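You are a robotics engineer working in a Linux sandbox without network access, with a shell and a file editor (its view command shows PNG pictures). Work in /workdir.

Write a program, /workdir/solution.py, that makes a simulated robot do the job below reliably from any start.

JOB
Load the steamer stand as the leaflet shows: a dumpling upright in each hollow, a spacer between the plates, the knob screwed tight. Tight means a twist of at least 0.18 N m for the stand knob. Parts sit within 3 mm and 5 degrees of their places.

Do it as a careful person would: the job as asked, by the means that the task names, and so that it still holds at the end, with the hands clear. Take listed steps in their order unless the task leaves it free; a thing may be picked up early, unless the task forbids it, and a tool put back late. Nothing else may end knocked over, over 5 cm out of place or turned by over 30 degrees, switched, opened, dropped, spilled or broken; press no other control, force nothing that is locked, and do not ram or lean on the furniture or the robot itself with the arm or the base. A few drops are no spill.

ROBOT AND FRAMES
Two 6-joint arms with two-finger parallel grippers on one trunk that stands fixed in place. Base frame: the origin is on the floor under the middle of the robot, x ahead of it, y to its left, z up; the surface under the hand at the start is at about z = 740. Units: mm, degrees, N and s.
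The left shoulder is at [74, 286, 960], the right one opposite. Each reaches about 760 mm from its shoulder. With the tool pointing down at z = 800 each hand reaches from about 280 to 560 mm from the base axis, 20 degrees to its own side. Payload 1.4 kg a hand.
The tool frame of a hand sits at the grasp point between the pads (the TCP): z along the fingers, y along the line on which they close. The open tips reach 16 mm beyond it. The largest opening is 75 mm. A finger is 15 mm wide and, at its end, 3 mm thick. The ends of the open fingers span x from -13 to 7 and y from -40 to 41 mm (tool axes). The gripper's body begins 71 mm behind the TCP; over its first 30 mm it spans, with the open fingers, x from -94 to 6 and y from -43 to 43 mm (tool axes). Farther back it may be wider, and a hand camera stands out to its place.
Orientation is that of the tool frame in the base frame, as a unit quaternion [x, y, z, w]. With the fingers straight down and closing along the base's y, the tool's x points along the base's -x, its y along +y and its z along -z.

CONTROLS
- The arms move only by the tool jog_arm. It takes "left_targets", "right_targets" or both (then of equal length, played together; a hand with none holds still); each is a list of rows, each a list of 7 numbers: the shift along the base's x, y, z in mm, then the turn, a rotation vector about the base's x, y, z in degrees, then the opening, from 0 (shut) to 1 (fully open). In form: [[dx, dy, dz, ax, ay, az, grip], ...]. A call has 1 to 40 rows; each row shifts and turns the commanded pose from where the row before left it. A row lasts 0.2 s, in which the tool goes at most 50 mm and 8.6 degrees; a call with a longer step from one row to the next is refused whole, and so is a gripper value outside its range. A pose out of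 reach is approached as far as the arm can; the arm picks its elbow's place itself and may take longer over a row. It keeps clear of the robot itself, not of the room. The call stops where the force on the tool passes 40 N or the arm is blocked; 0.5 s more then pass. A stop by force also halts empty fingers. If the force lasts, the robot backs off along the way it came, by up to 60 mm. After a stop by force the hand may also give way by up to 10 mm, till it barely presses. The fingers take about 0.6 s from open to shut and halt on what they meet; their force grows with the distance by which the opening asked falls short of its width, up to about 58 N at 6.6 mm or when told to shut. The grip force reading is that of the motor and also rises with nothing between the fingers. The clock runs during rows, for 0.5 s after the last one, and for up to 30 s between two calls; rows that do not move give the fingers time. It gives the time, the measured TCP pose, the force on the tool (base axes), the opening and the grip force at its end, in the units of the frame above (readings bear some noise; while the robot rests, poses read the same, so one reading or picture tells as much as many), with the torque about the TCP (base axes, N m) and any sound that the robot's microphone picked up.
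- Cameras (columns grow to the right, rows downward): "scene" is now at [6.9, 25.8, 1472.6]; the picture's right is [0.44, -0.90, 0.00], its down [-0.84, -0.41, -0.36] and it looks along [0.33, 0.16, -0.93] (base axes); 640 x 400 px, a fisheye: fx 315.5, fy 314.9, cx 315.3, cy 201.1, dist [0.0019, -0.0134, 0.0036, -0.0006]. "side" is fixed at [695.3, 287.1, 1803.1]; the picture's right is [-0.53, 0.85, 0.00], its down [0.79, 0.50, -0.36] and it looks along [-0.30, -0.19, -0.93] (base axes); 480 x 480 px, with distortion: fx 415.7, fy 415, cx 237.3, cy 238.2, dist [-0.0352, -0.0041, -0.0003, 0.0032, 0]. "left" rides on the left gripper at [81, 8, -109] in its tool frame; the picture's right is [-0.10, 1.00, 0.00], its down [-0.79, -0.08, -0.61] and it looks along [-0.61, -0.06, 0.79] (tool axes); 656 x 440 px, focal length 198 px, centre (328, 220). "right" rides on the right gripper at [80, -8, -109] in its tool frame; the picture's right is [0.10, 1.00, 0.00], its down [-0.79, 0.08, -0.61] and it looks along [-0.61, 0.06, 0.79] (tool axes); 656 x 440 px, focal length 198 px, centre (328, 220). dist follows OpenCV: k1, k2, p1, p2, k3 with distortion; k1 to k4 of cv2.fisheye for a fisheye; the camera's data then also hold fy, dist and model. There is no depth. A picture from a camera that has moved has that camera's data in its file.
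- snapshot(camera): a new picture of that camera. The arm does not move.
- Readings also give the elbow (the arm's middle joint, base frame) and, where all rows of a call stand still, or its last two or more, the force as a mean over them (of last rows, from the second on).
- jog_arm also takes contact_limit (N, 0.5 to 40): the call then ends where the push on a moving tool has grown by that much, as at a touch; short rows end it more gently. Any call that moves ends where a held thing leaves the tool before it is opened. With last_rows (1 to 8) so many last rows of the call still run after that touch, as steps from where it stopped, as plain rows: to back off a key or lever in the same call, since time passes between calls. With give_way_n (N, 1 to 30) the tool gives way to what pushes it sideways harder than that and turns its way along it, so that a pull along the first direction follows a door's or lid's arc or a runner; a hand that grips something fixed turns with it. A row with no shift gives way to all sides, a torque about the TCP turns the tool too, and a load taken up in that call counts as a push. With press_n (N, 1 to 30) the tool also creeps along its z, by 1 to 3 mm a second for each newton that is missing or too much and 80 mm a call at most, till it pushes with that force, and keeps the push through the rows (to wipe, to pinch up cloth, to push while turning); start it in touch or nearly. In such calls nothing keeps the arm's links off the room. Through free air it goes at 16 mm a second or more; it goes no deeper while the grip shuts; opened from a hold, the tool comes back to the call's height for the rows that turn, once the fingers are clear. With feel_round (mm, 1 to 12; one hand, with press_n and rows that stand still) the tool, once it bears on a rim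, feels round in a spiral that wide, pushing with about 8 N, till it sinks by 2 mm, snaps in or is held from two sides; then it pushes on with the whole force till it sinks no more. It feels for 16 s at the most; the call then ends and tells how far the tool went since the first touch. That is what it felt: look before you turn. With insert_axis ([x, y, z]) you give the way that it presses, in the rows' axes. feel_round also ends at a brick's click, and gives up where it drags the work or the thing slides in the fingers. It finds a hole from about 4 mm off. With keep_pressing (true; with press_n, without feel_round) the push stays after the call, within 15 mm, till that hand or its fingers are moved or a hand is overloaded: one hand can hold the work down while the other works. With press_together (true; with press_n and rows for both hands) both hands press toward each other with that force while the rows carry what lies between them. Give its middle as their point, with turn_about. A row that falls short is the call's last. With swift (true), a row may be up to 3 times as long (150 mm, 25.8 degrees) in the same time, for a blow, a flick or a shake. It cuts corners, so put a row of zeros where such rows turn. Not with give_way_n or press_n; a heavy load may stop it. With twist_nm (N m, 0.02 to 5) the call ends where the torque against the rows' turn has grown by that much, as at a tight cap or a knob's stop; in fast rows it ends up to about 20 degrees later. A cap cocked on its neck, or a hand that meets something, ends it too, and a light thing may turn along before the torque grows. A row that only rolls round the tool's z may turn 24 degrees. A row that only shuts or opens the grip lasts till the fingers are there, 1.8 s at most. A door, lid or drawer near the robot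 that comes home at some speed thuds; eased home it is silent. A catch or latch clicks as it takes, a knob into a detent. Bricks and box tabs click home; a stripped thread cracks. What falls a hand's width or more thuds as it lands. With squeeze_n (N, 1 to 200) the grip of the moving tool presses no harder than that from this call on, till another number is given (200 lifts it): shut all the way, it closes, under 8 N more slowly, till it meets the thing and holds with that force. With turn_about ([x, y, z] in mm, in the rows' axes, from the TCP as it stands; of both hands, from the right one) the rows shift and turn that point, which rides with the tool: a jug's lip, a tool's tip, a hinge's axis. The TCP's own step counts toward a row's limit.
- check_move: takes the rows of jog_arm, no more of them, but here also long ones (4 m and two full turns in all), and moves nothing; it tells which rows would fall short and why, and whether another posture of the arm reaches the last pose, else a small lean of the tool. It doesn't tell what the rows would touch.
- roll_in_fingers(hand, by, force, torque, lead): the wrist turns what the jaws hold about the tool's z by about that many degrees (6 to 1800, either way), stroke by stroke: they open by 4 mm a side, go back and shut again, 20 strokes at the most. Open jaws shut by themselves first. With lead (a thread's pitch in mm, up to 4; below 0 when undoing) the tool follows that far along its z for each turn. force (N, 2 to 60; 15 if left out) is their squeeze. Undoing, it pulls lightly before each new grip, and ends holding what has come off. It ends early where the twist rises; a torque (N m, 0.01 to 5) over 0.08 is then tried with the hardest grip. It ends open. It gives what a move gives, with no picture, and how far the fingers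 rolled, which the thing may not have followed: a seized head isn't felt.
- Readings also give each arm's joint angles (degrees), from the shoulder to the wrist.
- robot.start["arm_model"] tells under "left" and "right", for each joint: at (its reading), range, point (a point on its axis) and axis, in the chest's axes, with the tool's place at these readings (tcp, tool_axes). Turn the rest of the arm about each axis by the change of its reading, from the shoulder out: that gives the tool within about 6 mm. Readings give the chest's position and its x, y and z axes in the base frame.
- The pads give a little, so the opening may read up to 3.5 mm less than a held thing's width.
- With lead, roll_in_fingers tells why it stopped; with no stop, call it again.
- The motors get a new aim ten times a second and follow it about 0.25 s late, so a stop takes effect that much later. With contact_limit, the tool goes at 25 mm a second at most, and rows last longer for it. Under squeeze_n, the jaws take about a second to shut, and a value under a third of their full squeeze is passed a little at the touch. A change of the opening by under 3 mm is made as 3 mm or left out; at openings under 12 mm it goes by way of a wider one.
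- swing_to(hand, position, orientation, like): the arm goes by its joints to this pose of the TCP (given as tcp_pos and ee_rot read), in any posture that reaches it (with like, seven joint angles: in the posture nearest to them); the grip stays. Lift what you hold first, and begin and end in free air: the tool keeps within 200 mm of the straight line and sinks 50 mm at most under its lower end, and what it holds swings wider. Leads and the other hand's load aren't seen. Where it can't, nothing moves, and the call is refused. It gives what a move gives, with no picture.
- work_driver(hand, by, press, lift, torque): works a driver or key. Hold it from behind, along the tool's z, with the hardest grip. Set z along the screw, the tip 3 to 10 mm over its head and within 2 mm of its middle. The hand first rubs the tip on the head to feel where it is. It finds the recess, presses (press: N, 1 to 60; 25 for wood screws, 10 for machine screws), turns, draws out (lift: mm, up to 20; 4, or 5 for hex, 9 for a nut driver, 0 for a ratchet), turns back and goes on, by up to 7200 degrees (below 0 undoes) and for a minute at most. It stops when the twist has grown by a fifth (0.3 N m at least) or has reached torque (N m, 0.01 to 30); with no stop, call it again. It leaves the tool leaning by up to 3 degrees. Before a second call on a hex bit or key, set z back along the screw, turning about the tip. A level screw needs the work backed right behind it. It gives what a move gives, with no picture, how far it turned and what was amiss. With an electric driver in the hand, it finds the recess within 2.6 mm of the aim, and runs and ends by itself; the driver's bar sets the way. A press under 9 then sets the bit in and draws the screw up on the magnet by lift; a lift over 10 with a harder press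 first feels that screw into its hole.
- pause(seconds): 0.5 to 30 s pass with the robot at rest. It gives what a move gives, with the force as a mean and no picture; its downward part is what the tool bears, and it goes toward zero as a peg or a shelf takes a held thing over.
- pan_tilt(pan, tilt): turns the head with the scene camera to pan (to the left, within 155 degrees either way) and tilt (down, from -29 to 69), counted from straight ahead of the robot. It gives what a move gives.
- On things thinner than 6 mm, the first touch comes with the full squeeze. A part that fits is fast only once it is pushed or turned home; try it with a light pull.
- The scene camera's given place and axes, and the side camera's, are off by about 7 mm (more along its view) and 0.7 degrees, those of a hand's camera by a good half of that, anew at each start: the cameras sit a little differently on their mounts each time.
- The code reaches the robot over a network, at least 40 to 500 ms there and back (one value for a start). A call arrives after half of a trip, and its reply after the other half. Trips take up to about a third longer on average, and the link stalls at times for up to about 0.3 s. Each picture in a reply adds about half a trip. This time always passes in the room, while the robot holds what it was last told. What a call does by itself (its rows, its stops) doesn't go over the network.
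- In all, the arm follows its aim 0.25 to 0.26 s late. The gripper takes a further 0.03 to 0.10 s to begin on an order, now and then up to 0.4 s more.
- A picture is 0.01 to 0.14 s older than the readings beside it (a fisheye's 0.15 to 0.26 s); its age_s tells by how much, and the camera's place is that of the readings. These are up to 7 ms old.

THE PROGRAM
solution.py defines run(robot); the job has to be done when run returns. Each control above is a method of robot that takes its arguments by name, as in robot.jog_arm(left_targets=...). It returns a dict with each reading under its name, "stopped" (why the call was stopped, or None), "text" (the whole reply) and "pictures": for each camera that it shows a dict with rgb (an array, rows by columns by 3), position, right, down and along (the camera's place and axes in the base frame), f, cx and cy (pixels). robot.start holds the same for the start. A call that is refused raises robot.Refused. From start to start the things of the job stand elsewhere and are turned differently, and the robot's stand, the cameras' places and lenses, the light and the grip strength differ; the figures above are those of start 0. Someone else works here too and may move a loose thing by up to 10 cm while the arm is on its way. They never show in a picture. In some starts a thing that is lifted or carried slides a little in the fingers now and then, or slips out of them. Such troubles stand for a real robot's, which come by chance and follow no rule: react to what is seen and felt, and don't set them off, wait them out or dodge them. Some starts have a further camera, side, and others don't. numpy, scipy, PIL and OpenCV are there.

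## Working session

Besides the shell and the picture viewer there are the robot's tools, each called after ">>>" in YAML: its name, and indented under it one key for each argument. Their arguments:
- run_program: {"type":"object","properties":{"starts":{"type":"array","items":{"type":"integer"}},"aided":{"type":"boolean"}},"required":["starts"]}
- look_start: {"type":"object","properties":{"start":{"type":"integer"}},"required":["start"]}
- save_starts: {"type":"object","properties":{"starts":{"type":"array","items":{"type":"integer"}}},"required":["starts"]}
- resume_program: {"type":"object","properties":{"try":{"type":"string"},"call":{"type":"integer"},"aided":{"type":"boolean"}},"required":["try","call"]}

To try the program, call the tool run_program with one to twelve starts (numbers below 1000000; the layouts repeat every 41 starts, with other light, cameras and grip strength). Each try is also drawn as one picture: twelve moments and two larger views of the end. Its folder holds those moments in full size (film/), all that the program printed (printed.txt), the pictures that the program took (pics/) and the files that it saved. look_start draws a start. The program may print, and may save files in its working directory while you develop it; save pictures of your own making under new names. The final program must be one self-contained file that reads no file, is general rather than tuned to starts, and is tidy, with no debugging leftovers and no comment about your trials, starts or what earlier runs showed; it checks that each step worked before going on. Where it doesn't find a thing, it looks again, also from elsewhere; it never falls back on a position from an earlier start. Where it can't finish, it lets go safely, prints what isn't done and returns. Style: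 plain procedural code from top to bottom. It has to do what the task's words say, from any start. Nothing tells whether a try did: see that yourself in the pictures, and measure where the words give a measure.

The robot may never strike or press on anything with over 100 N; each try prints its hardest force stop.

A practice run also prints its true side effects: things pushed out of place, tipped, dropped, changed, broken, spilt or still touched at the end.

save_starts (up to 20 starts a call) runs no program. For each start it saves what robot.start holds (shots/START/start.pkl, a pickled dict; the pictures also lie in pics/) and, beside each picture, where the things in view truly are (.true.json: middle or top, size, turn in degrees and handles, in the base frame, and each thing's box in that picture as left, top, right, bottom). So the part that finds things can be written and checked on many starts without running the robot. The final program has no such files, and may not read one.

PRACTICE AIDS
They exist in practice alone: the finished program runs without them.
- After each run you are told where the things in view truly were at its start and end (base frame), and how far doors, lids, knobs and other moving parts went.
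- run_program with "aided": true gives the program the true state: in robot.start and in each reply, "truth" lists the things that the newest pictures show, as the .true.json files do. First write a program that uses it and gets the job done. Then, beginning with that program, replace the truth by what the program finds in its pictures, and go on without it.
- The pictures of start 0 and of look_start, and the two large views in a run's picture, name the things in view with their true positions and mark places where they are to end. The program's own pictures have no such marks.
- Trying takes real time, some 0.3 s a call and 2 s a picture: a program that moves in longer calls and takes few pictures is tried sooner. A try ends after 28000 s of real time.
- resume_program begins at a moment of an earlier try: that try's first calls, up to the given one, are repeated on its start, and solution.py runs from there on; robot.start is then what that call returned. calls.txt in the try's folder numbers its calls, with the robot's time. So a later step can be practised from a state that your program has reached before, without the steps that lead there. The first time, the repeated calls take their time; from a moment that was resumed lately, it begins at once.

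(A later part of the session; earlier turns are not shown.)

```bash
cd /workdir; wc -l src/*.py; cat src/p1_kin.py src/p2_motion.py
```

```text
    94 src/dev.py
   228 src/p1_kin.py
   199 src/p2_motion.py
   305 src/p3_calib.py
   465 src/p4_things.py
   230 src/p5_plan.py
   430 src/p6_skills.py
   524 src/p7_job.py
  2475 total
"""Load the dumpling steamer: plate, four dumplings, spacer, ... and the knob on top.

The joint readings are several degrees off, so the program first calibrates both arms against the
mottled table top, and works in the table's frame from then on. Lengths are mm, angles degrees.
"""
from contextlib import suppress
from functools import cache
from itertools import chain, islice, product

import cv2
import numpy as np
from scipy.ndimage import gaussian_filter, map_coordinates, minimum_filter1d
from scipy.optimize import least_squares
from scipy.sparse.csgraph import dijkstra
from scipy.spatial import cKDTree
from scipy.spatial.transform import Rotation

TABLE = 740.0
UP = np.array([0.0, 0.0, 1.0])
HANDS = ("left", "right")


class Record:
    """A plain bundle of named values."""

    def __init__(self, **values):
        vars(self).update(values)


class Trouble(Exception):
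    """A step did not work out."""


class NoWay(Trouble):
    """A pose cannot be reached from here; nothing has moved."""


W = Record()  # everything that is known about the robot and the scene; filled in by run()


# ---------------------------------------------------------------- geometry

def turn(vector):
    """Rotation matrices for rotation vectors."""
    return Rotation.from_rotvec(np.radians(vector)).as_matrix()


def turn_of(matrix):
    """Rotation vectors for rotation matrices."""
    return np.degrees(Rotation.from_matrix(matrix).as_rotvec())


def about(axis, angle):
    """Rotation matrices about the x, y or z axis (0, 1, 2), for any array of angles."""
    angle = np.radians(angle)
    i, j = (axis + 1) % 3, (axis + 2) % 3
    m = np.zeros(np.shape(angle) + (3, 3))
    m[..., axis, axis] = 1
    m[..., i, i] = m[..., j, j] = np.cos(angle)
    m[..., j, i] = np.sin(angle)
    m[..., i, j] = -np.sin(angle)
    return m


def length(v):
    return np.linalg.norm(v, axis=-1)


def unit(v):
    return v / np.maximum(length(v), 1e-9)[..., None]


def wrap(angle, period=360.0):
    return (angle + period / 2) % period - period / 2


def bearing(v):
    return np.degrees(np.arctan2(v[..., 1], v[..., 0]))


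def toward(angle):
    """Level unit vectors for bearings."""
    return about(2, angle)[..., 0]


def at_height(p, z):
    return np.array([p[0], p[1], z], float)


def attitude(heading, tilt):
    """Tool axes with the jaws closing level and the fingers leaning by tilt toward heading."""
    return about(2, heading) @ about(1, -np.asarray(tilt, float)) @ np.diag([-1.0, 1.0, -1.0])


def upright(axis):
    """The smallest rotation that sets this axis vertical."""
    normal = np.cross(axis, UP)
    return turn(unit(normal) * np.degrees(np.arctan2(length(normal), axis[2])))


# ---------------------------------------------------------------- the arms' kinematics

JOINTS = [0, 1, 3, 4, 5, 6]  # the six real joints among the seven readings
LEVEL_TOOL = np.array([[0.0, 0, 1], [0, 1, 0], [-1, 0, 0]])
WRIST_TO_TCP = np.array([44.05, 0.0, 166.35])
SHOULDER_OUT, UPPER_ARM, FOREARM, ELBOW_DROP, WRIST_LINK = 20.0, 264.0, 245.0, 60.0, 74.0
STRAIGHT = np.degrees(np.arctan2(ELBOW_DROP, FOREARM))  # the elbow's reading when the arm is stretched
FOLDING = np.array([0, -0.49, 1, -0.51, 0, 0])  # the joints' shares in drawing the wrist straight in

# How far each joint trails its command, as (expected value, spread): by friction, by friction per
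# N m, by a steady offset, per N m of the arm's weight and per N m of a held weight.
TRAILING = np.array([
    [0.3, 0.2, 0.3, 0.45, 0.58, 0.58], [0.08, 0.1, 0.1, 0.12, 0.1, 0.1],
    [0, 0.115, 0.09, 0.4, 0, 0], [0, 0.02, 0.02, 0.15, 0.2, 0],
    [0, 0, 0, 0, 0, 0], [0.08, 0.3, 0.3, 0.15, 0.1, 0.1],
    [0, 0, 0, 0, 0, 0], [0, 0.04, 0.05, 0.3, 0.3, 0],
    [0, -0.53, -0.53, -4.2, -4.2, -4.2], [0, 0, 0, 0, 0, 0]]).reshape(5, 2, 6)

# Arm errors as (expected value, spread): joint zeros, sag per N m, play with the load, play with
# the motion, the camera's shift and turn on its mount, and the shift and lean of the arm's foot.
ERRORS = np.array([
    [0, 0, 0, 0, 0, 0], [0.6, 0.6, 0.8, 3.5, 2.0, 2.5],
    [0, 0.06, -0.05, 0.45, 0.1, 0], [0, 0.03, 0.06, 0.3, 0.3, 0],
    [0, 0, 0, 0.15, 0.05, 0], [0, 0, 0, 0.15, 0.08, 0.2],
    [-0.14, -0.07, -0.02, -0.03, -0.09, -0.05], [0.03, 0.03, 0.03, 0.03, 0.03, 0.03],
    [0, 0, 0, 0, 0, 0], [3.5, 3.5, 5.0, 0.35, 0.35, 0.35],
    [0, 0, 0, 0, 0, 0], [15, 10, 8, 0.1, 0.1, 0]]).reshape(6, 2, 6)
STAND_LEAN_SPREAD = np.array([1.0, 1.0, 6.0])  # the robot's lean about x and y, and its height


def forward(arm, q):
    """TCP, tool axes and the points elbow, wrist pitch and wrist centre for joint angles."""
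    side = arm.side
    swing = about(2, -side * q[..., 0])
    fore = q[..., 1] + q[..., 2] - 90
    link = swing @ about(1, fore + q[..., 3])
    axes = link @ about(2, side * (q[..., 4] - 90)) @ about(0, -side * q[..., 5]) @ LEVEL_TOOL
    elbow = arm.foot + SHOULDER_OUT * swing[..., 0] + UPPER_ARM * (swing @ about(1, q[..., 1]))[..., 2]
    pitch = elbow + swing @ about(1, fore) @ np.array([FOREARM, 0, ELBOW_DROP])
    wrist = pitch + WRIST_LINK * link[..., 0]
    return wrist + axes @ WRIST_TO_TCP, axes, (elbow, pitch, wrist)


def inverse(arm, place, axes):
    """Joint angles for a tool pose; the elbow's angle comes out negative where it is too far."""
    wrist = place - axes @ WRIST_TO_TCP - arm.foot
    swing = bearing(wrist)
    m = about(2, -swing) @ axes @ LEVEL_TOOL.T
    pitch = np.arctan2(-m[..., 2, 0], m[..., 0, 0])
    out = length(wrist[..., :2]) - SHOULDER_OUT - WRIST_LINK * np.cos(pitch)
    rise = wrist[..., 2] + WRIST_LINK * np.sin(pitch)
    fore = np.hypot(FOREARM, ELBOW_DROP)
    cosine = (out ** 2 + rise ** 2 - UPPER_ARM ** 2 - fore ** 2) / (2 * UPPER_ARM * fore)
    bend = np.arccos(np.clip(cosine, -1, 1))
    q2 = np.degrees(np.arctan2(out, rise) - np.arctan2(fore * np.sin(bend), UPPER_ARM + fore * np.cos(bend)))
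    q3 = np.degrees(bend) + STRAIGHT
    q4 = np.degrees(pitch) - q2 - q3 + 90
    q5 = 90 + arm.side * np.degrees(np.arcsin(np.clip(m[..., 1, 0], -1, 1)))
    q6 = -arm.side * np.degrees(np.arctan2(-m[..., 1, 2], m[..., 1, 1]))
    q3 = np.where(cosine > 1, -100 * (cosine - 1), q3)
    return np.stack([-arm.side * swing, q2, q3, q4, q5, q6], -1)


def gravity_torques(arm, q):
    """Rough torques about each joint, in N m: of the arm's own weight, and of what the hand bears."""
    place, axes, (elbow, pitch, wrist) = forward(arm, q)
    swing = about(2, -arm.side * q[..., 0])
    shoulder = arm.foot + SHOULDER_OUT * swing[..., 0]
    across = swing[..., 1]
    masses = [(1.3, (shoulder + elbow) / 2), (1.0, (elbow + pitch) / 2), (0.45, wrist),
              (0.4, place + axes @ [-44, 0, -190]), (0.7, place + axes @ [-42, 0, -100])]
    pivots = [(shoulder, across), (elbow, across), (pitch, across),
              (wrist, arm.side * np.cross(unit(wrist - pitch), across)), (wrist, -arm.side * axes[..., 2])]
    own, borne = np.zeros((2,) + q.shape)
    for n, (point, axis) in enumerate(pivots):
        lever = np.cross(-9.81e-3 * UP, axis)
        own[..., n + 1] = sum(kg * ((middle - point) * lever).sum(-1) for kg, middle in masses[n:])
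        borne[..., n + 1] = arm.bears * ((place - point) * lever).sum(-1)
    return own, borne


def joint_error(errors, torque, way):
    return errors[0] + errors[1] * torque + errors[2] * np.tanh(torque / 0.03) + errors[3] * way


def least_bend(arm, errors, q):
    """The elbow's bend at which the arm reaches farthest.

    The shift in the readings is made up by the joints, which falls short as the elbow straightens.
    """
    rise = np.radians(q[..., 1] - FOLDING[1] * (q[..., 2] - STRAIGHT))
    outward = toward(-arm.side * q[..., 0]) @ errors[5, :3] * np.sin(rise)
    return np.degrees(np.sqrt(abs(outward) * (1 / UPPER_ARM + 1 / FOREARM))) + 1e-3


def real_angles(arm, errors, q, torque, way):
    q = q + joint_error(errors, torque, way)
    least = least_bend(arm, errors, q)
    bend = np.maximum(q[..., 2] - STRAIGHT, least)
    return q + (np.hypot(bend, least ** 2 / bend) - bend)[..., None] * FOLDING


def mounting(arm, errors, lean):
    """Rotation and shift that carry the arm's nominal frame into the table's."""
    rotation = turn(errors[5, 3:] + [lean[0], lean[1], 0])
    return rotation, arm.foot - rotation @ arm.foot + errors[5, :3] + [0, 0, lean[2] + np.radians(lean[0]) * arm.foot[1]]


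def true_pose(arm, q, way=0.0):
    """Where the tool really is at these motor angles, reached moving this way."""
    place, axes, _ = forward(arm, real_angles(arm, arm.errors, q, sum(gravity_torques(arm, q)), way))
    rotation, shift = mounting(arm, arm.errors, W.lean)
    return place @ rotation.T + shift + arm.drift, rotation @ axes


def motor_angles(arm, place, axes, way=0.0):
    """Motor angles that really bring the tool to a pose."""
    rotation, shift = mounting(arm, arm.errors, W.lean)
    q = inverse(arm, (place - shift - arm.drift) @ rotation, rotation.T @ axes)
    bend, least = np.maximum(q[..., 2] - STRAIGHT, 0), least_bend(arm, arm.errors, q)
    q = q - (bend - np.sqrt(bend ** 2 / 2 + np.sqrt(np.maximum(bend ** 4 / 4 - least ** 4, 0))))[..., None] * FOLDING
    return q - joint_error(arm.errors, sum(gravity_torques(arm, q - arm.errors[0])), way)


def spare_angle(arm, q):
    """How far the joints are from the nearest end of their range; a stretched elbow counts as one."""
    stretch = q[..., 2] - STRAIGHT - np.maximum(1.15 * least_bend(arm, arm.errors, q), 8)
    return np.minimum(np.minimum(q - arm.low, arm.high - q).min(-1), stretch)


# ---------------------------------------------------------------- moving

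JAW_SPAN = 75.0
WEIGHT = {"stand": 0.33, "plate": 0.22, "spacer": 0.06, "knob": 0.02, "dumpling": 0.03}
PARKED = np.array([-60.0, -15, 100, 65, 90, 0])


def new_arm(name, start):
    side = 1 if name == "left" else -1
    model = start["arm_model"][name]
    low, high = np.array(model["range"], float)[JOINTS].T
    arm = Record(name=name, side=side, low=low, high=high, errors=ERRORS[:, 0].copy(),
                 foot=np.array([60.0, 300.0 * side, 960.0]), drift=np.zeros(3), way=np.zeros(6),
                 q=None, opening=JAW_SPAN, shut=False, squeeze=200, load=None, bears=0.0, view=None,
                 trailing=TRAILING[:, 0].T.copy(), trailing_doubt=TRAILING[:, 1].T[:, :, None] ** 2 * np.eye(5))
    read_arm(arm, start)
    arm.aim = arm.q.copy()
    picture = start["pictures"][name]
    place, axes, _ = forward(arm, arm.q)
    arm.lens = axes.T @ (np.array(picture["position"]) - place)
    arm.lens_axes = axes.T @ camera_axes(picture)
    return arm


def read_arm(arm, reply):
    axes = Rotation.from_quat(reply[arm.name + "_ee_rot"]).as_matrix()
    q = inverse(arm, np.array(reply[arm.name + "_tcp_pos"]), axes)
    if arm.q is not None:
        arm.way = np.clip(arm.way + (q - arm.q) / 0.15 * (abs(q - arm.q) > 0.12), -1, 1)
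    arm.q = q
    arm.width, arm.pinch = reply[arm.name + "_width"], reply[arm.name + "_finger_force"]
    arm.force = np.array(reply[arm.name + "_contact_force"])
    arm.torque = np.array(reply[arm.name + "_torque"])


def tool_pose(arm):
    return true_pose(arm, arm.q, arm.way)


def send(arm, aims, **options):
    """Play a list of commanded joint angles as rows of jog_arm. Returns the last reply."""
    for first in range(0, len(aims), 40):
        places, axes, _ = forward(arm, np.vstack([arm.aim, aims[first:first + 40]]))
        turns = turn_of(axes[1:] @ axes[:-1].transpose(0, 2, 1))
        rows = np.c_[np.diff(places, axis=0), turns, np.full(len(turns), arm.opening / JAW_SPAN)]
        try:
            reply = W.robot.jog_arm(**{arm.name + "_targets": rows.tolist()}, **options)
        except W.robot.Refused as refusal:
            raise Trouble(f"a move of the {arm.name} arm was refused: {refusal}")
        arm.aim = np.array(aims[first:first + 40][-1])
        for each in W.arms.values():
            read_arm(each, reply)
        if reply["stopped"] or "out of reach" in reply["text"]:
            arm.aim = arm.q.copy()
            if not reply["stopped"]:  # rows count from the commanded pose, so that has to be known again
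                with suppress(W.robot.Refused):
                    W.robot.swing_to(hand=arm.name, position=reply[arm.name + "_tcp_pos"],
                                     orientation=reply[arm.name + "_ee_rot"], like=np.insert(arm.q, 2, 0).tolist())
            raise Trouble(f"the {arm.name} arm stopped short: {reply['stopped'] or 'out of reach'}")
    return reply


def trailing_terms(arm, q, way):
    own, borne = gravity_torques(arm, q)
    return np.stack([way + 0 * own, way * abs(own + borne), 1 + 0 * own, own, borne], -1)


def trailing(arm, q, way):
    """How far the command has to lead the joints while they move this way (-1 to 1)."""
    return (trailing_terms(arm, q, way) * arm.trailing).sum(-1)


def learn_trailing(arm, way):
    """Refine the model of the joints that have just moved (way is 0 for the others)."""
    terms = trailing_terms(arm, arm.q, way)
    for n in np.flatnonzero(way):
        gain = arm.trailing_doubt[n] @ terms[n]
        spread = gain @ terms[n] + 0.04
        surprise = arm.aim[n] - arm.q[n] - terms[n] @ arm.trailing[n]
        arm.trailing[n] += gain / spread * np.clip(surprise, -2 * spread ** 0.5, 2 * spread ** 0.5)
        arm.trailing_doubt[n] -= np.outer(gain, gain) / spread
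        arm.trailing_doubt[n, 2, 2] += 0.0005


def follow(arm, path, pace=1.0, free=True):
    """Go along a dense path of motor angles, leading each joint by its friction."""
    path = np.vstack([arm.q, path])
    places, axes, _ = forward(arm, path)
    effort = np.maximum.reduce([length(np.diff(places, axis=0)) / 36,
                                length(turn_of(axes[1:] @ axes[:-1].transpose(0, 2, 1))) / 5.5,
                                abs(np.diff(path, axis=0)).max(1) / 9])
    progress = np.r_[0, np.cumsum(effort / pace + 1e-6)]
    count = int(np.ceil(1.2 * progress[-1])) + 1
    eased = progress[-1] * np.interp(np.arange(1, count + 1) / count, [0, 0.1, 0.8, 1], [0, 0.06, 0.88, 1])
    goals = np.stack([np.interp(eased, progress, joint) for joint in path.T], 1)
    steps = np.diff(np.vstack([arm.q, goals]), axis=0)
    middle = trailing(arm, arm.q, 0)
    way = np.clip((arm.aim - arm.q - middle) / (trailing(arm, arm.q, 1) - middle), -1, 1)
    ways = []
    for step in steps:
        way = np.clip(way + step / 0.08, -1, 1)
        ways.append(way)
    aims = np.clip(goals + trailing(arm, goals, np.array(ways)), arm.low + 0.3, arm.high - 0.3)
    reply = send(arm, within_row_limits(arm, np.vstack([aims, aims[-1]])))
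    if free:
        learn_trailing(arm, way * (way * steps[-3:].sum(0) > 0.7) * (abs(way) == 1))
    return reply


def within_row_limits(arm, aims):
    """Split the steps that are too long for one row."""
    path = np.vstack([arm.aim, aims])
    places, axes, _ = forward(arm, path)
    parts = np.maximum(length(np.diff(places, axis=0)) / 46, length(turn_of(axes[1:] @ axes[:-1].transpose(0, 2, 1))) / 8)
    return np.vstack([np.linspace(a, b, int(n) + 2)[1:] for a, b, n in zip(path, path[1:], parts)])


def straight_line(start, goal, count):
    """Poses from one (place, axes) to another, the first left out."""
    share = np.arange(1, count + 1)[:, None] / count
    return start[0] + share * (goal[0] - start[0]), turn(share * turn_of(goal[1] @ start[1].T)) @ start[1]


def through(arm, places, axes):
    """Motor angles along a row of poses, with the gears' play on the side that each joint moves to."""
    plain = motor_angles(arm, places, axes)
    if spare_angle(arm, plain[-1]) < 0 or spare_angle(arm, plain).min() < min(spare_angle(arm, arm.q) - 1, 0):
        raise NoWay(f"the {arm.name} arm cannot reach {np.round(places[-1])}")
    way, last, path = arm.way, motor_angles(arm, *tool_pose(arm)), []
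    for q in plain:
        way = np.clip(way + (q - last) / 0.15, -1, 1)
        path.append(q - arm.errors[3] * way)
        last = q


def glide(arm, place, axes=None, pace=0.4, free=True):
    """Move the tool in a straight line."""
    now = tool_pose(arm)
    goal = (place, now[1] if axes is None else axes)
    count = int(max(length(place - now[0]) / 3, length(turn_of(goal[1] @ now[1].T)))) + 1
    return follow(arm, through(arm, *straight_line(now, goal, count)), pace, free)


def come_down(arm, place, axes, within, point):
    """Lower a point of the tool to where a pose puts it, within so many mm sideways and in height.

    The joints stick and slip. So the tool also pitches a little on its way, which keeps them all
    moving, and a miss is mended by a fresh approach rather than by a nudge.
    """
    outward, target = toward(bearing(place - arm.foot)), place + axes @ point
    pitched = turn(np.outer([3, -3, 1.5, -1.5, 0], np.cross(UP, outward))) @ axes
    starts = motor_angles(arm, target + 14 * UP - pitched @ point, pitched)
    run_up = abs(starts - motor_angles(arm, place, axes))[:, 1:4].min(1) + 100 * np.minimum(spare_angle(arm, starts) - 1.5, 0)
    start, lead = pitched[np.argmax(run_up)], 0.8 * UP + 0.5 * outward
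    for attempt in range(5):
        glide(arm, target + lead + 14 * UP - start @ point, start)
        glide(arm, place + lead, axes, 0.2)
        now, now_axes = tool_pose(arm)
        miss = target - now - now_axes @ point
        note("down", miss, arm.force)
        if length(miss[:2]) < within[0] + 0.15 * attempt and abs(miss[2]) < within[1] + 0.15 * attempt:
            return
        lead += np.clip(0.6 * miss, -2, 2)
    raise Trouble(f"the {arm.name} hand keeps missing its aim")


def touch_down(arm, place, axes):
    """Lower a held part till it rests on what is under it."""
    for depth in (1, 3, 5):
        glide(arm, place - depth * UP, axes, 0.1, False)
        note("touch", miss_of(arm, place, axes), arm.force)
        if tool_pose(arm)[0][2] < place[2] + 1.2:
            return
    if tool_pose(arm)[0][2] > place[2] + 3.5:
        raise Trouble(f"the {arm.load.kind} does not go all the way down")


def jaws(arm, opening, squeeze=None):
    """Bring the jaws to a width, pressing no harder than a squeeze in N.

    On dough they are then told to stay about where they are: told to shut, they would follow it as it gives way.
    """
    options = {} if squeeze in (None, arm.squeeze) else {"squeeze_n": squeeze}
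    send(arm, [np.clip(arm.q + trailing(arm, arm.q, 0), arm.low + 0.3, arm.high - 0.3)])
    arm.opening, arm.shut, arm.squeeze = opening, squeeze is not None, options.get("squeeze_n", arm.squeeze)
    soft = arm.shut and squeeze < 7
    for rows in (5 if arm.shut and not soft else 1, 1, 1, 1):
        before = arm.width
        with suppress(Trouble):  # dough that gives way counts as having left the fingers
            send(arm, [arm.aim] * rows, **options)
        if abs(arm.width - opening) < 1.5 or abs(arm.width - before) < 0.4 or (soft and arm.width < 33 and arm.pinch > 1.5):
            break
        options = {}
    if soft and arm.width > 22:
        arm.opening = np.clip(29.4, arm.width - 1.6, arm.width - 0.4)
        send(arm, [arm.aim])
```

```bash
cd /workdir; cat src/p5_plan.py
```

```text
# ---------------------------------------------------------------- keeping clear

def hand_points(arm, width):
    """Points on the gripper's surface, about a centimetre apart, in the tool's axes."""
    points = []
    for corners in hand_blocks(arm.side, width):
        sizes = [length(corners[1, 1] - corners[1, 0]), length(corners[1, 3] - corners[1, 0]), length(corners[1, 0] - corners[0, 0])]
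        shares = np.stack(np.meshgrid(*(np.linspace(0, 1, int(size / 11) + 2) for size in sizes)), -1).reshape(-1, 3)
        u, v, w = shares[(abs(shares - 0.5) == 0.5).any(1)].T[..., None]
        lower, upper = (c[0] + u * (c[1] - c[0]) + v * (c[3] - c[0]) for c in corners)
        points.append(lower + w * (upper - lower))
    return np.vstack(points)


def gaps_at(points, solids, floor):
    """Distances of points from these solids and the fixtures; the table and the plates count only where floor is set."""
    gaps = np.where(floor, np.minimum(points[..., 2] - TABLE, NEAR), NEAR)
    for distances, bottom, top in W.walls:
        off = abs(points[..., 2] - (bottom + top) / 2) - (top - bottom) / 2
        near = off < NEAR
        gaps[near] = np.minimum(gaps[near], np.maximum(plan_value(distances, points[near]), off[near]))
    for solid in with_rod(solids):
        half = RADIUS[solid.kind] + NEAR + HEIGHT[solid.kind] * length(solid.axes[:2, 2])
        near = (points[..., 2] < solid.place[2] + HEIGHT[solid.kind] + NEAR) & (floor | (solid.kind != "plate"))
        near[near] = (abs(points[near][:, :2] - solid.place[:2]) < half).all(1)
        gaps[near] = np.minimum(gaps[near], surface_distance(solid, points[near]) - 1)
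    return gaps


def clearance(arm, places, axes, width, solids, load=None, close=False):
    """For each pose, the joints' spare angle and the least gap to anything. In close work the fingertips may touch down."""
    q = motor_angles(arm, places, axes)
    spare, gaps = spare_angle(arm, q), np.zeros(len(places))
    good = spare > 0
    if good.any():
        body = hand_points(arm, width)
        if load:
            body = np.vstack([body, on_thing(load, surface_points(load.kind, 8 + int(RADIUS[load.kind] / 2)))])
        points = places[good, None] + body @ axes[good].transpose(0, 2, 1)
        gaps[good] = gaps_at(points, solids, np.broadcast_to(~(close & (body[:, 2] > -2)), points.shape[:2])).min(1)
        elbow, pitch, wrist = forward(arm, q[good] + arm.errors[0])[2]
        links = np.stack([elbow, (elbow + pitch) / 2, (elbow + 3 * pitch) / 4, pitch, wrist, 1.4 * wrist - 0.4 * pitch], 1)
        room = gaps_at(links[:, 1:] - 25 * UP, solids, np.ones((good.sum(), 5), bool)).min(1)
        gaps[good] = np.minimum(gaps[good], np.where(room < NEAR - 1, room - 20, NEAR))
    return spare, gaps


def obstacles(but=None):
    held = [arm.load.thing for arm in W.arms.values() if arm.load]
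    return [thing for thing in W.things if thing is not but and all(thing is not other for other in held)]


# ---------------------------------------------------------------- finding a way

def as_node(arm, place, axes):
    """A pose as bearing and distance from the arm's foot, height, heading counted from that bearing, and tilt."""
    way, heading = bearing(place - arm.foot), bearing(axes[:, 1]) - 90
    tilt = np.degrees(np.arctan2(axes[:, 2] @ toward(heading), -axes[2, 2]))
    return np.array([way, length((place - arm.foot)[:2]), place[2], wrap(heading - way), tilt])


def node_poses(arm, nodes):
    places = arm.foot * [1, 1, 0] + nodes[:, 1:2] * toward(nodes[:, 0]) + nodes[:, 2:3] * UP
    return places, attitude(nodes[:, 0] + nodes[:, 3], nodes[:, 4])


def find_way(arm, start, goal, margin):
    """A short chain of nodes that keeps a margin (less near its ends), with the gaps along it; or None."""
    scale, solids = np.array([7, 1, 1, 1.8, 2.5]), obstacles()

    def measure(nodes):
        return clearance(arm, *node_poses(arm, nodes), max(arm.opening, arm.width), solids, arm.load)

    ends = np.array([start, goal])
    end_spare, end_gaps = measure(ends)

    def check(nodes):
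        spare, gaps = measure(nodes)
        away = length((nodes[:, None] - ends) * scale)
        return (spare > min(2, end_spare.min() - 0.5)) & (gaps > np.minimum(margin, (end_gaps - 3 + 0.2 * away).min(1))), gaps

    low, high = ends.min(0), ends.max(0)
    scattered = W.random.uniform(np.minimum(low - [20, 0, 0, 25, 0], [999, 290, 999, 0, 99]),
                                 np.maximum(high + [20, 0, 0, 25, 0], [-999, 420, 1040, 0, -99]), (110, 5))
    beside = [end + [way, out, up, 0, 0] for end in ends for up in (25, 70, 130) for way, out in [(0, 0), (0, -60), (0, -130), (9, 0), (-9, 0)]]
    nodes = np.vstack([beside, scattered])
    nodes = np.vstack([ends, nodes[check(nodes)[0]]])
    costs, known = length((nodes[:, None] - nodes) * scale) + 25, {}
    for _ in range(250):
        total, before = dijkstra(costs, indices=0, return_predecessors=True)
        if not np.isfinite(total[1]):
            return None
        route = [1]
        while route[0]:
            route.insert(0, before[route[0]])
        for a, b in zip(route, route[1:]):
            if (a, b) not in known:
                line = np.linspace(nodes[a], nodes[b], int(costs[a, b] / 11))[1:]
                good, gaps = check(line)
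                known[a, b] = line, gaps
                if not good.all():
                    costs[a, b] = costs[b, a] = 0
                    break
        else:
            return [np.concatenate(part) for part in zip(*(known[edge] for edge in zip(route, route[1:])))]
    return None


def travel(arm, place, axes):
    """Go to a pose round everything, slowly where there is little room."""
    now = tool_pose(arm)
    start, goal = as_node(arm, *now), as_node(arm, place, axes)
    for margin in (26, 26, 16, 9):
        way = find_way(arm, start, goal, margin)
        if way is not None:
            break
    else:
        raise NoWay(f"no way for the {arm.name} arm to {np.round(place)}")
    nodes, gaps = way
    places, level = node_poses(arm, nodes)
    rolls = turn_of(np.array([now[1], axes]) @ node_poses(arm, np.array([start, goal]))[1].transpose(0, 2, 1))
    share = np.arange(1, len(nodes) + 1)[:, None] / len(nodes)
    pace = np.clip(minimum_filter1d(gaps, 5) / 40, 0.25, 1.0)
    follow(arm, through(arm, places, turn((1 - share) * rolls[0] + share * rolls[1]) @ level), pace)


def parked(arm):
    return abs(arm.q - PARKED).max() < 4


def park(arm):
    if not parked(arm):
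        travel(arm, *true_pose(arm, PARKED))


def make_room_for(arm):
    for other in W.arms.values():
        if other is not arm:
            park(other)


def views_of(target):
    """Pictures of a place from one side after another, the clearest first, as steep as the empty hands can take them."""
    tilts, ups, backs = np.array(list(product((0, 15, 30, 45), (55, 95), (0, -45, 45, 90, 135))), float).T
    others, options = [thing for thing in obstacles() if length(waist_of(thing) - target) > 12], []
    for arm, side in product([arm for arm in W.arms.values() if not arm.load], (0, 80, -80)):
        heading = bearing(target - arm.foot) + side
        places, axes = target + ups[:, None] * UP - backs[:, None] * toward(heading), attitude(heading, tilts)
        spare, gaps = clearance(arm, places, axes, 50, obstacles())
        sight = target + np.linspace(0.2, 1, 14)[:, None, None] * (places + axes @ arm.lens - target)
        hidden = ramp(gaps_at(sight, others, np.ones(sight.shape[:2], bool)).min(0), 15, 0)
        costs = np.where((spare > 3) & (gaps > 14), 6 * hidden + tilts / 15 + ups / 50 + abs(backs) / 60, np.inf)
        options.append((costs.min() + abs(side) / 160 + length(target - arm.foot) / 100, arm, places[np.argmin(costs)], axes[np.argmin(costs)]))
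    for cost, arm, place, axes in sorted(options, key=lambda option: option[0]):
        if np.isfinite(cost):
            make_room_for(arm)
            jaws(arm, 50)
            with suppress(NoWay):
                travel(arm, place, axes)
                yield look(arm)


# ---------------------------------------------------------------- choosing a hold

# How each part is held: the fingertips' height above its base, its width there, how much wider the
# jaws open, their squeeze in N, the tilts of the tool that may be used (the best first), and the
# cost of each step down that list.
HOLDS = {
    "stand": Record(tips=140, width=8, slack=28, squeeze=30, tilts=(20, 30, 40, 48), reluctance=0.5),
    "plate": Record(tips=15.5, width=24, slack=14, squeeze=40, tilts=(-13, -20, 0, 15, 30, 42), reluctance=0.4),
    "spacer": Record(tips=8, width=22, slack=14, squeeze=20, tilts=(0, -13, 15, 30, 42, 50, 54, 57, 59), reluctance=0.4),
    "knob": Record(tips=14, width=30, slack=14, squeeze=40, tilts=(0, 8, 15, 30, 42, 50, 55, 59), reluctance=0.4),
    "dumpling": Record(tips=7, width=38, slack=12, squeeze=3, tilts=(0, 12, -12, 24, 35, 45), reluctance=0.9)}
FINGERTIPS = np.array([[-8.0, 0, 16], [7, 0, 16]])
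HEADINGS = np.arange(-180, 180, 10.0)
PITCHES = (50, 35, 20, 0, -20, -40)  # the tilts at which a fallen part may be taken and put down
HOVER = 45.0


def ideal_load(kind, tilt, tips=None):
    """Where an upright part sits in the tool's axes when it is taken at this tilt, with the camera off the table."""
    axes = attitude(0, tilt)
    anchor = np.array([0.5 + 6.5 * np.clip(tilt / 35, -1, 1), 0, 16])
    tips = tips or HOLDS[kind].tips - 2.5 * (kind == "dumpling" and tilt > 30)
    height = max(tips - min((FINGERTIPS - anchor) @ axes[2]), 4.6 - ([100, 0, -108] - anchor) @ axes[2])
    return new_thing(kind, anchor - height * axes[2], axes.T)


def fallen_load(thing, heading, tilt, depth=7):
    """Where a fallen part sits in the tool's axes when the fingertips reach so far below its waist."""
    rise = WAIST[thing.kind] * thing.axes[2, 2] - (CLOUDS[thing.kind] @ thing.axes[2]).min()
    standing, axes = ideal_load(thing.kind, tilt, rise - depth), attitude(heading, tilt).T @ thing.axes
    load = new_thing(thing.kind, on_thing(standing, rise * UP) - WAIST[thing.kind] * axes[:, 2], axes)
    load.tilt = tilt
    return load


def tilt_of(load):
    return np.degrees(np.arctan2(-load.axes[0, 2], -load.axes[2, 2]))


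def pose_for(load, base, heading):
    """The tool's pose that has its load on base, for any array of headings; upright, unless the load has a set tilt."""
    level = attitude(0, tilt_of(load) if load.tilt is None else load.tilt)
    axes = about(2, heading) @ (upright(level @ load.axes[:, 2]) @ level if load.tilt is None else level)
    return base - axes @ load.place, axes


def off_the_deck(place, axes):
    """The pose, raised where the fingertips would touch a plate."""
    lowest = (place + FINGERTIPS @ axes.T)[:, 2].min()
    decks = [thing.place[2] + DECK for thing in obstacles() if thing.kind == "plate" and length((thing.place - place)[:2]) < 95]
    return place + max([deck + 2.5 - lowest for deck in decks] + [0]) * UP, axes


def heading_costs(arm, load, base, rise, slack, solids, headings=HEADINGS):
    """How awkward each heading is for going straight down onto base from so high; inf where it won't do."""
    places, axes = pose_for(load, base, headings)
    spare, gaps = np.full(len(headings), np.inf), np.full(len(headings), np.inf)
    for up in (rise, 0):
        spare = np.minimum(spare, spare_angle(arm, motor_angles(arm, places + up * UP, axes)))
    for up in np.linspace(0, rise, int(rise / 30) + 2):
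        good = (spare > 1.5) & (gaps > 3)
        if good.any():
            found = clearance(arm, places[good] + up * UP, axes[good], HOLDS[load.kind].width + slack, solids, close=True)[1]
            gaps[good] = np.minimum(gaps[good], found)
    costs = 25 / np.clip(spare, 1, 25) + 40 / np.clip(gaps, 1, 14) + abs(wrap(headings - bearing(base - arm.foot))) / 90
    return np.where((spare > 1.5) & (gaps > 3), costs, np.inf)
```

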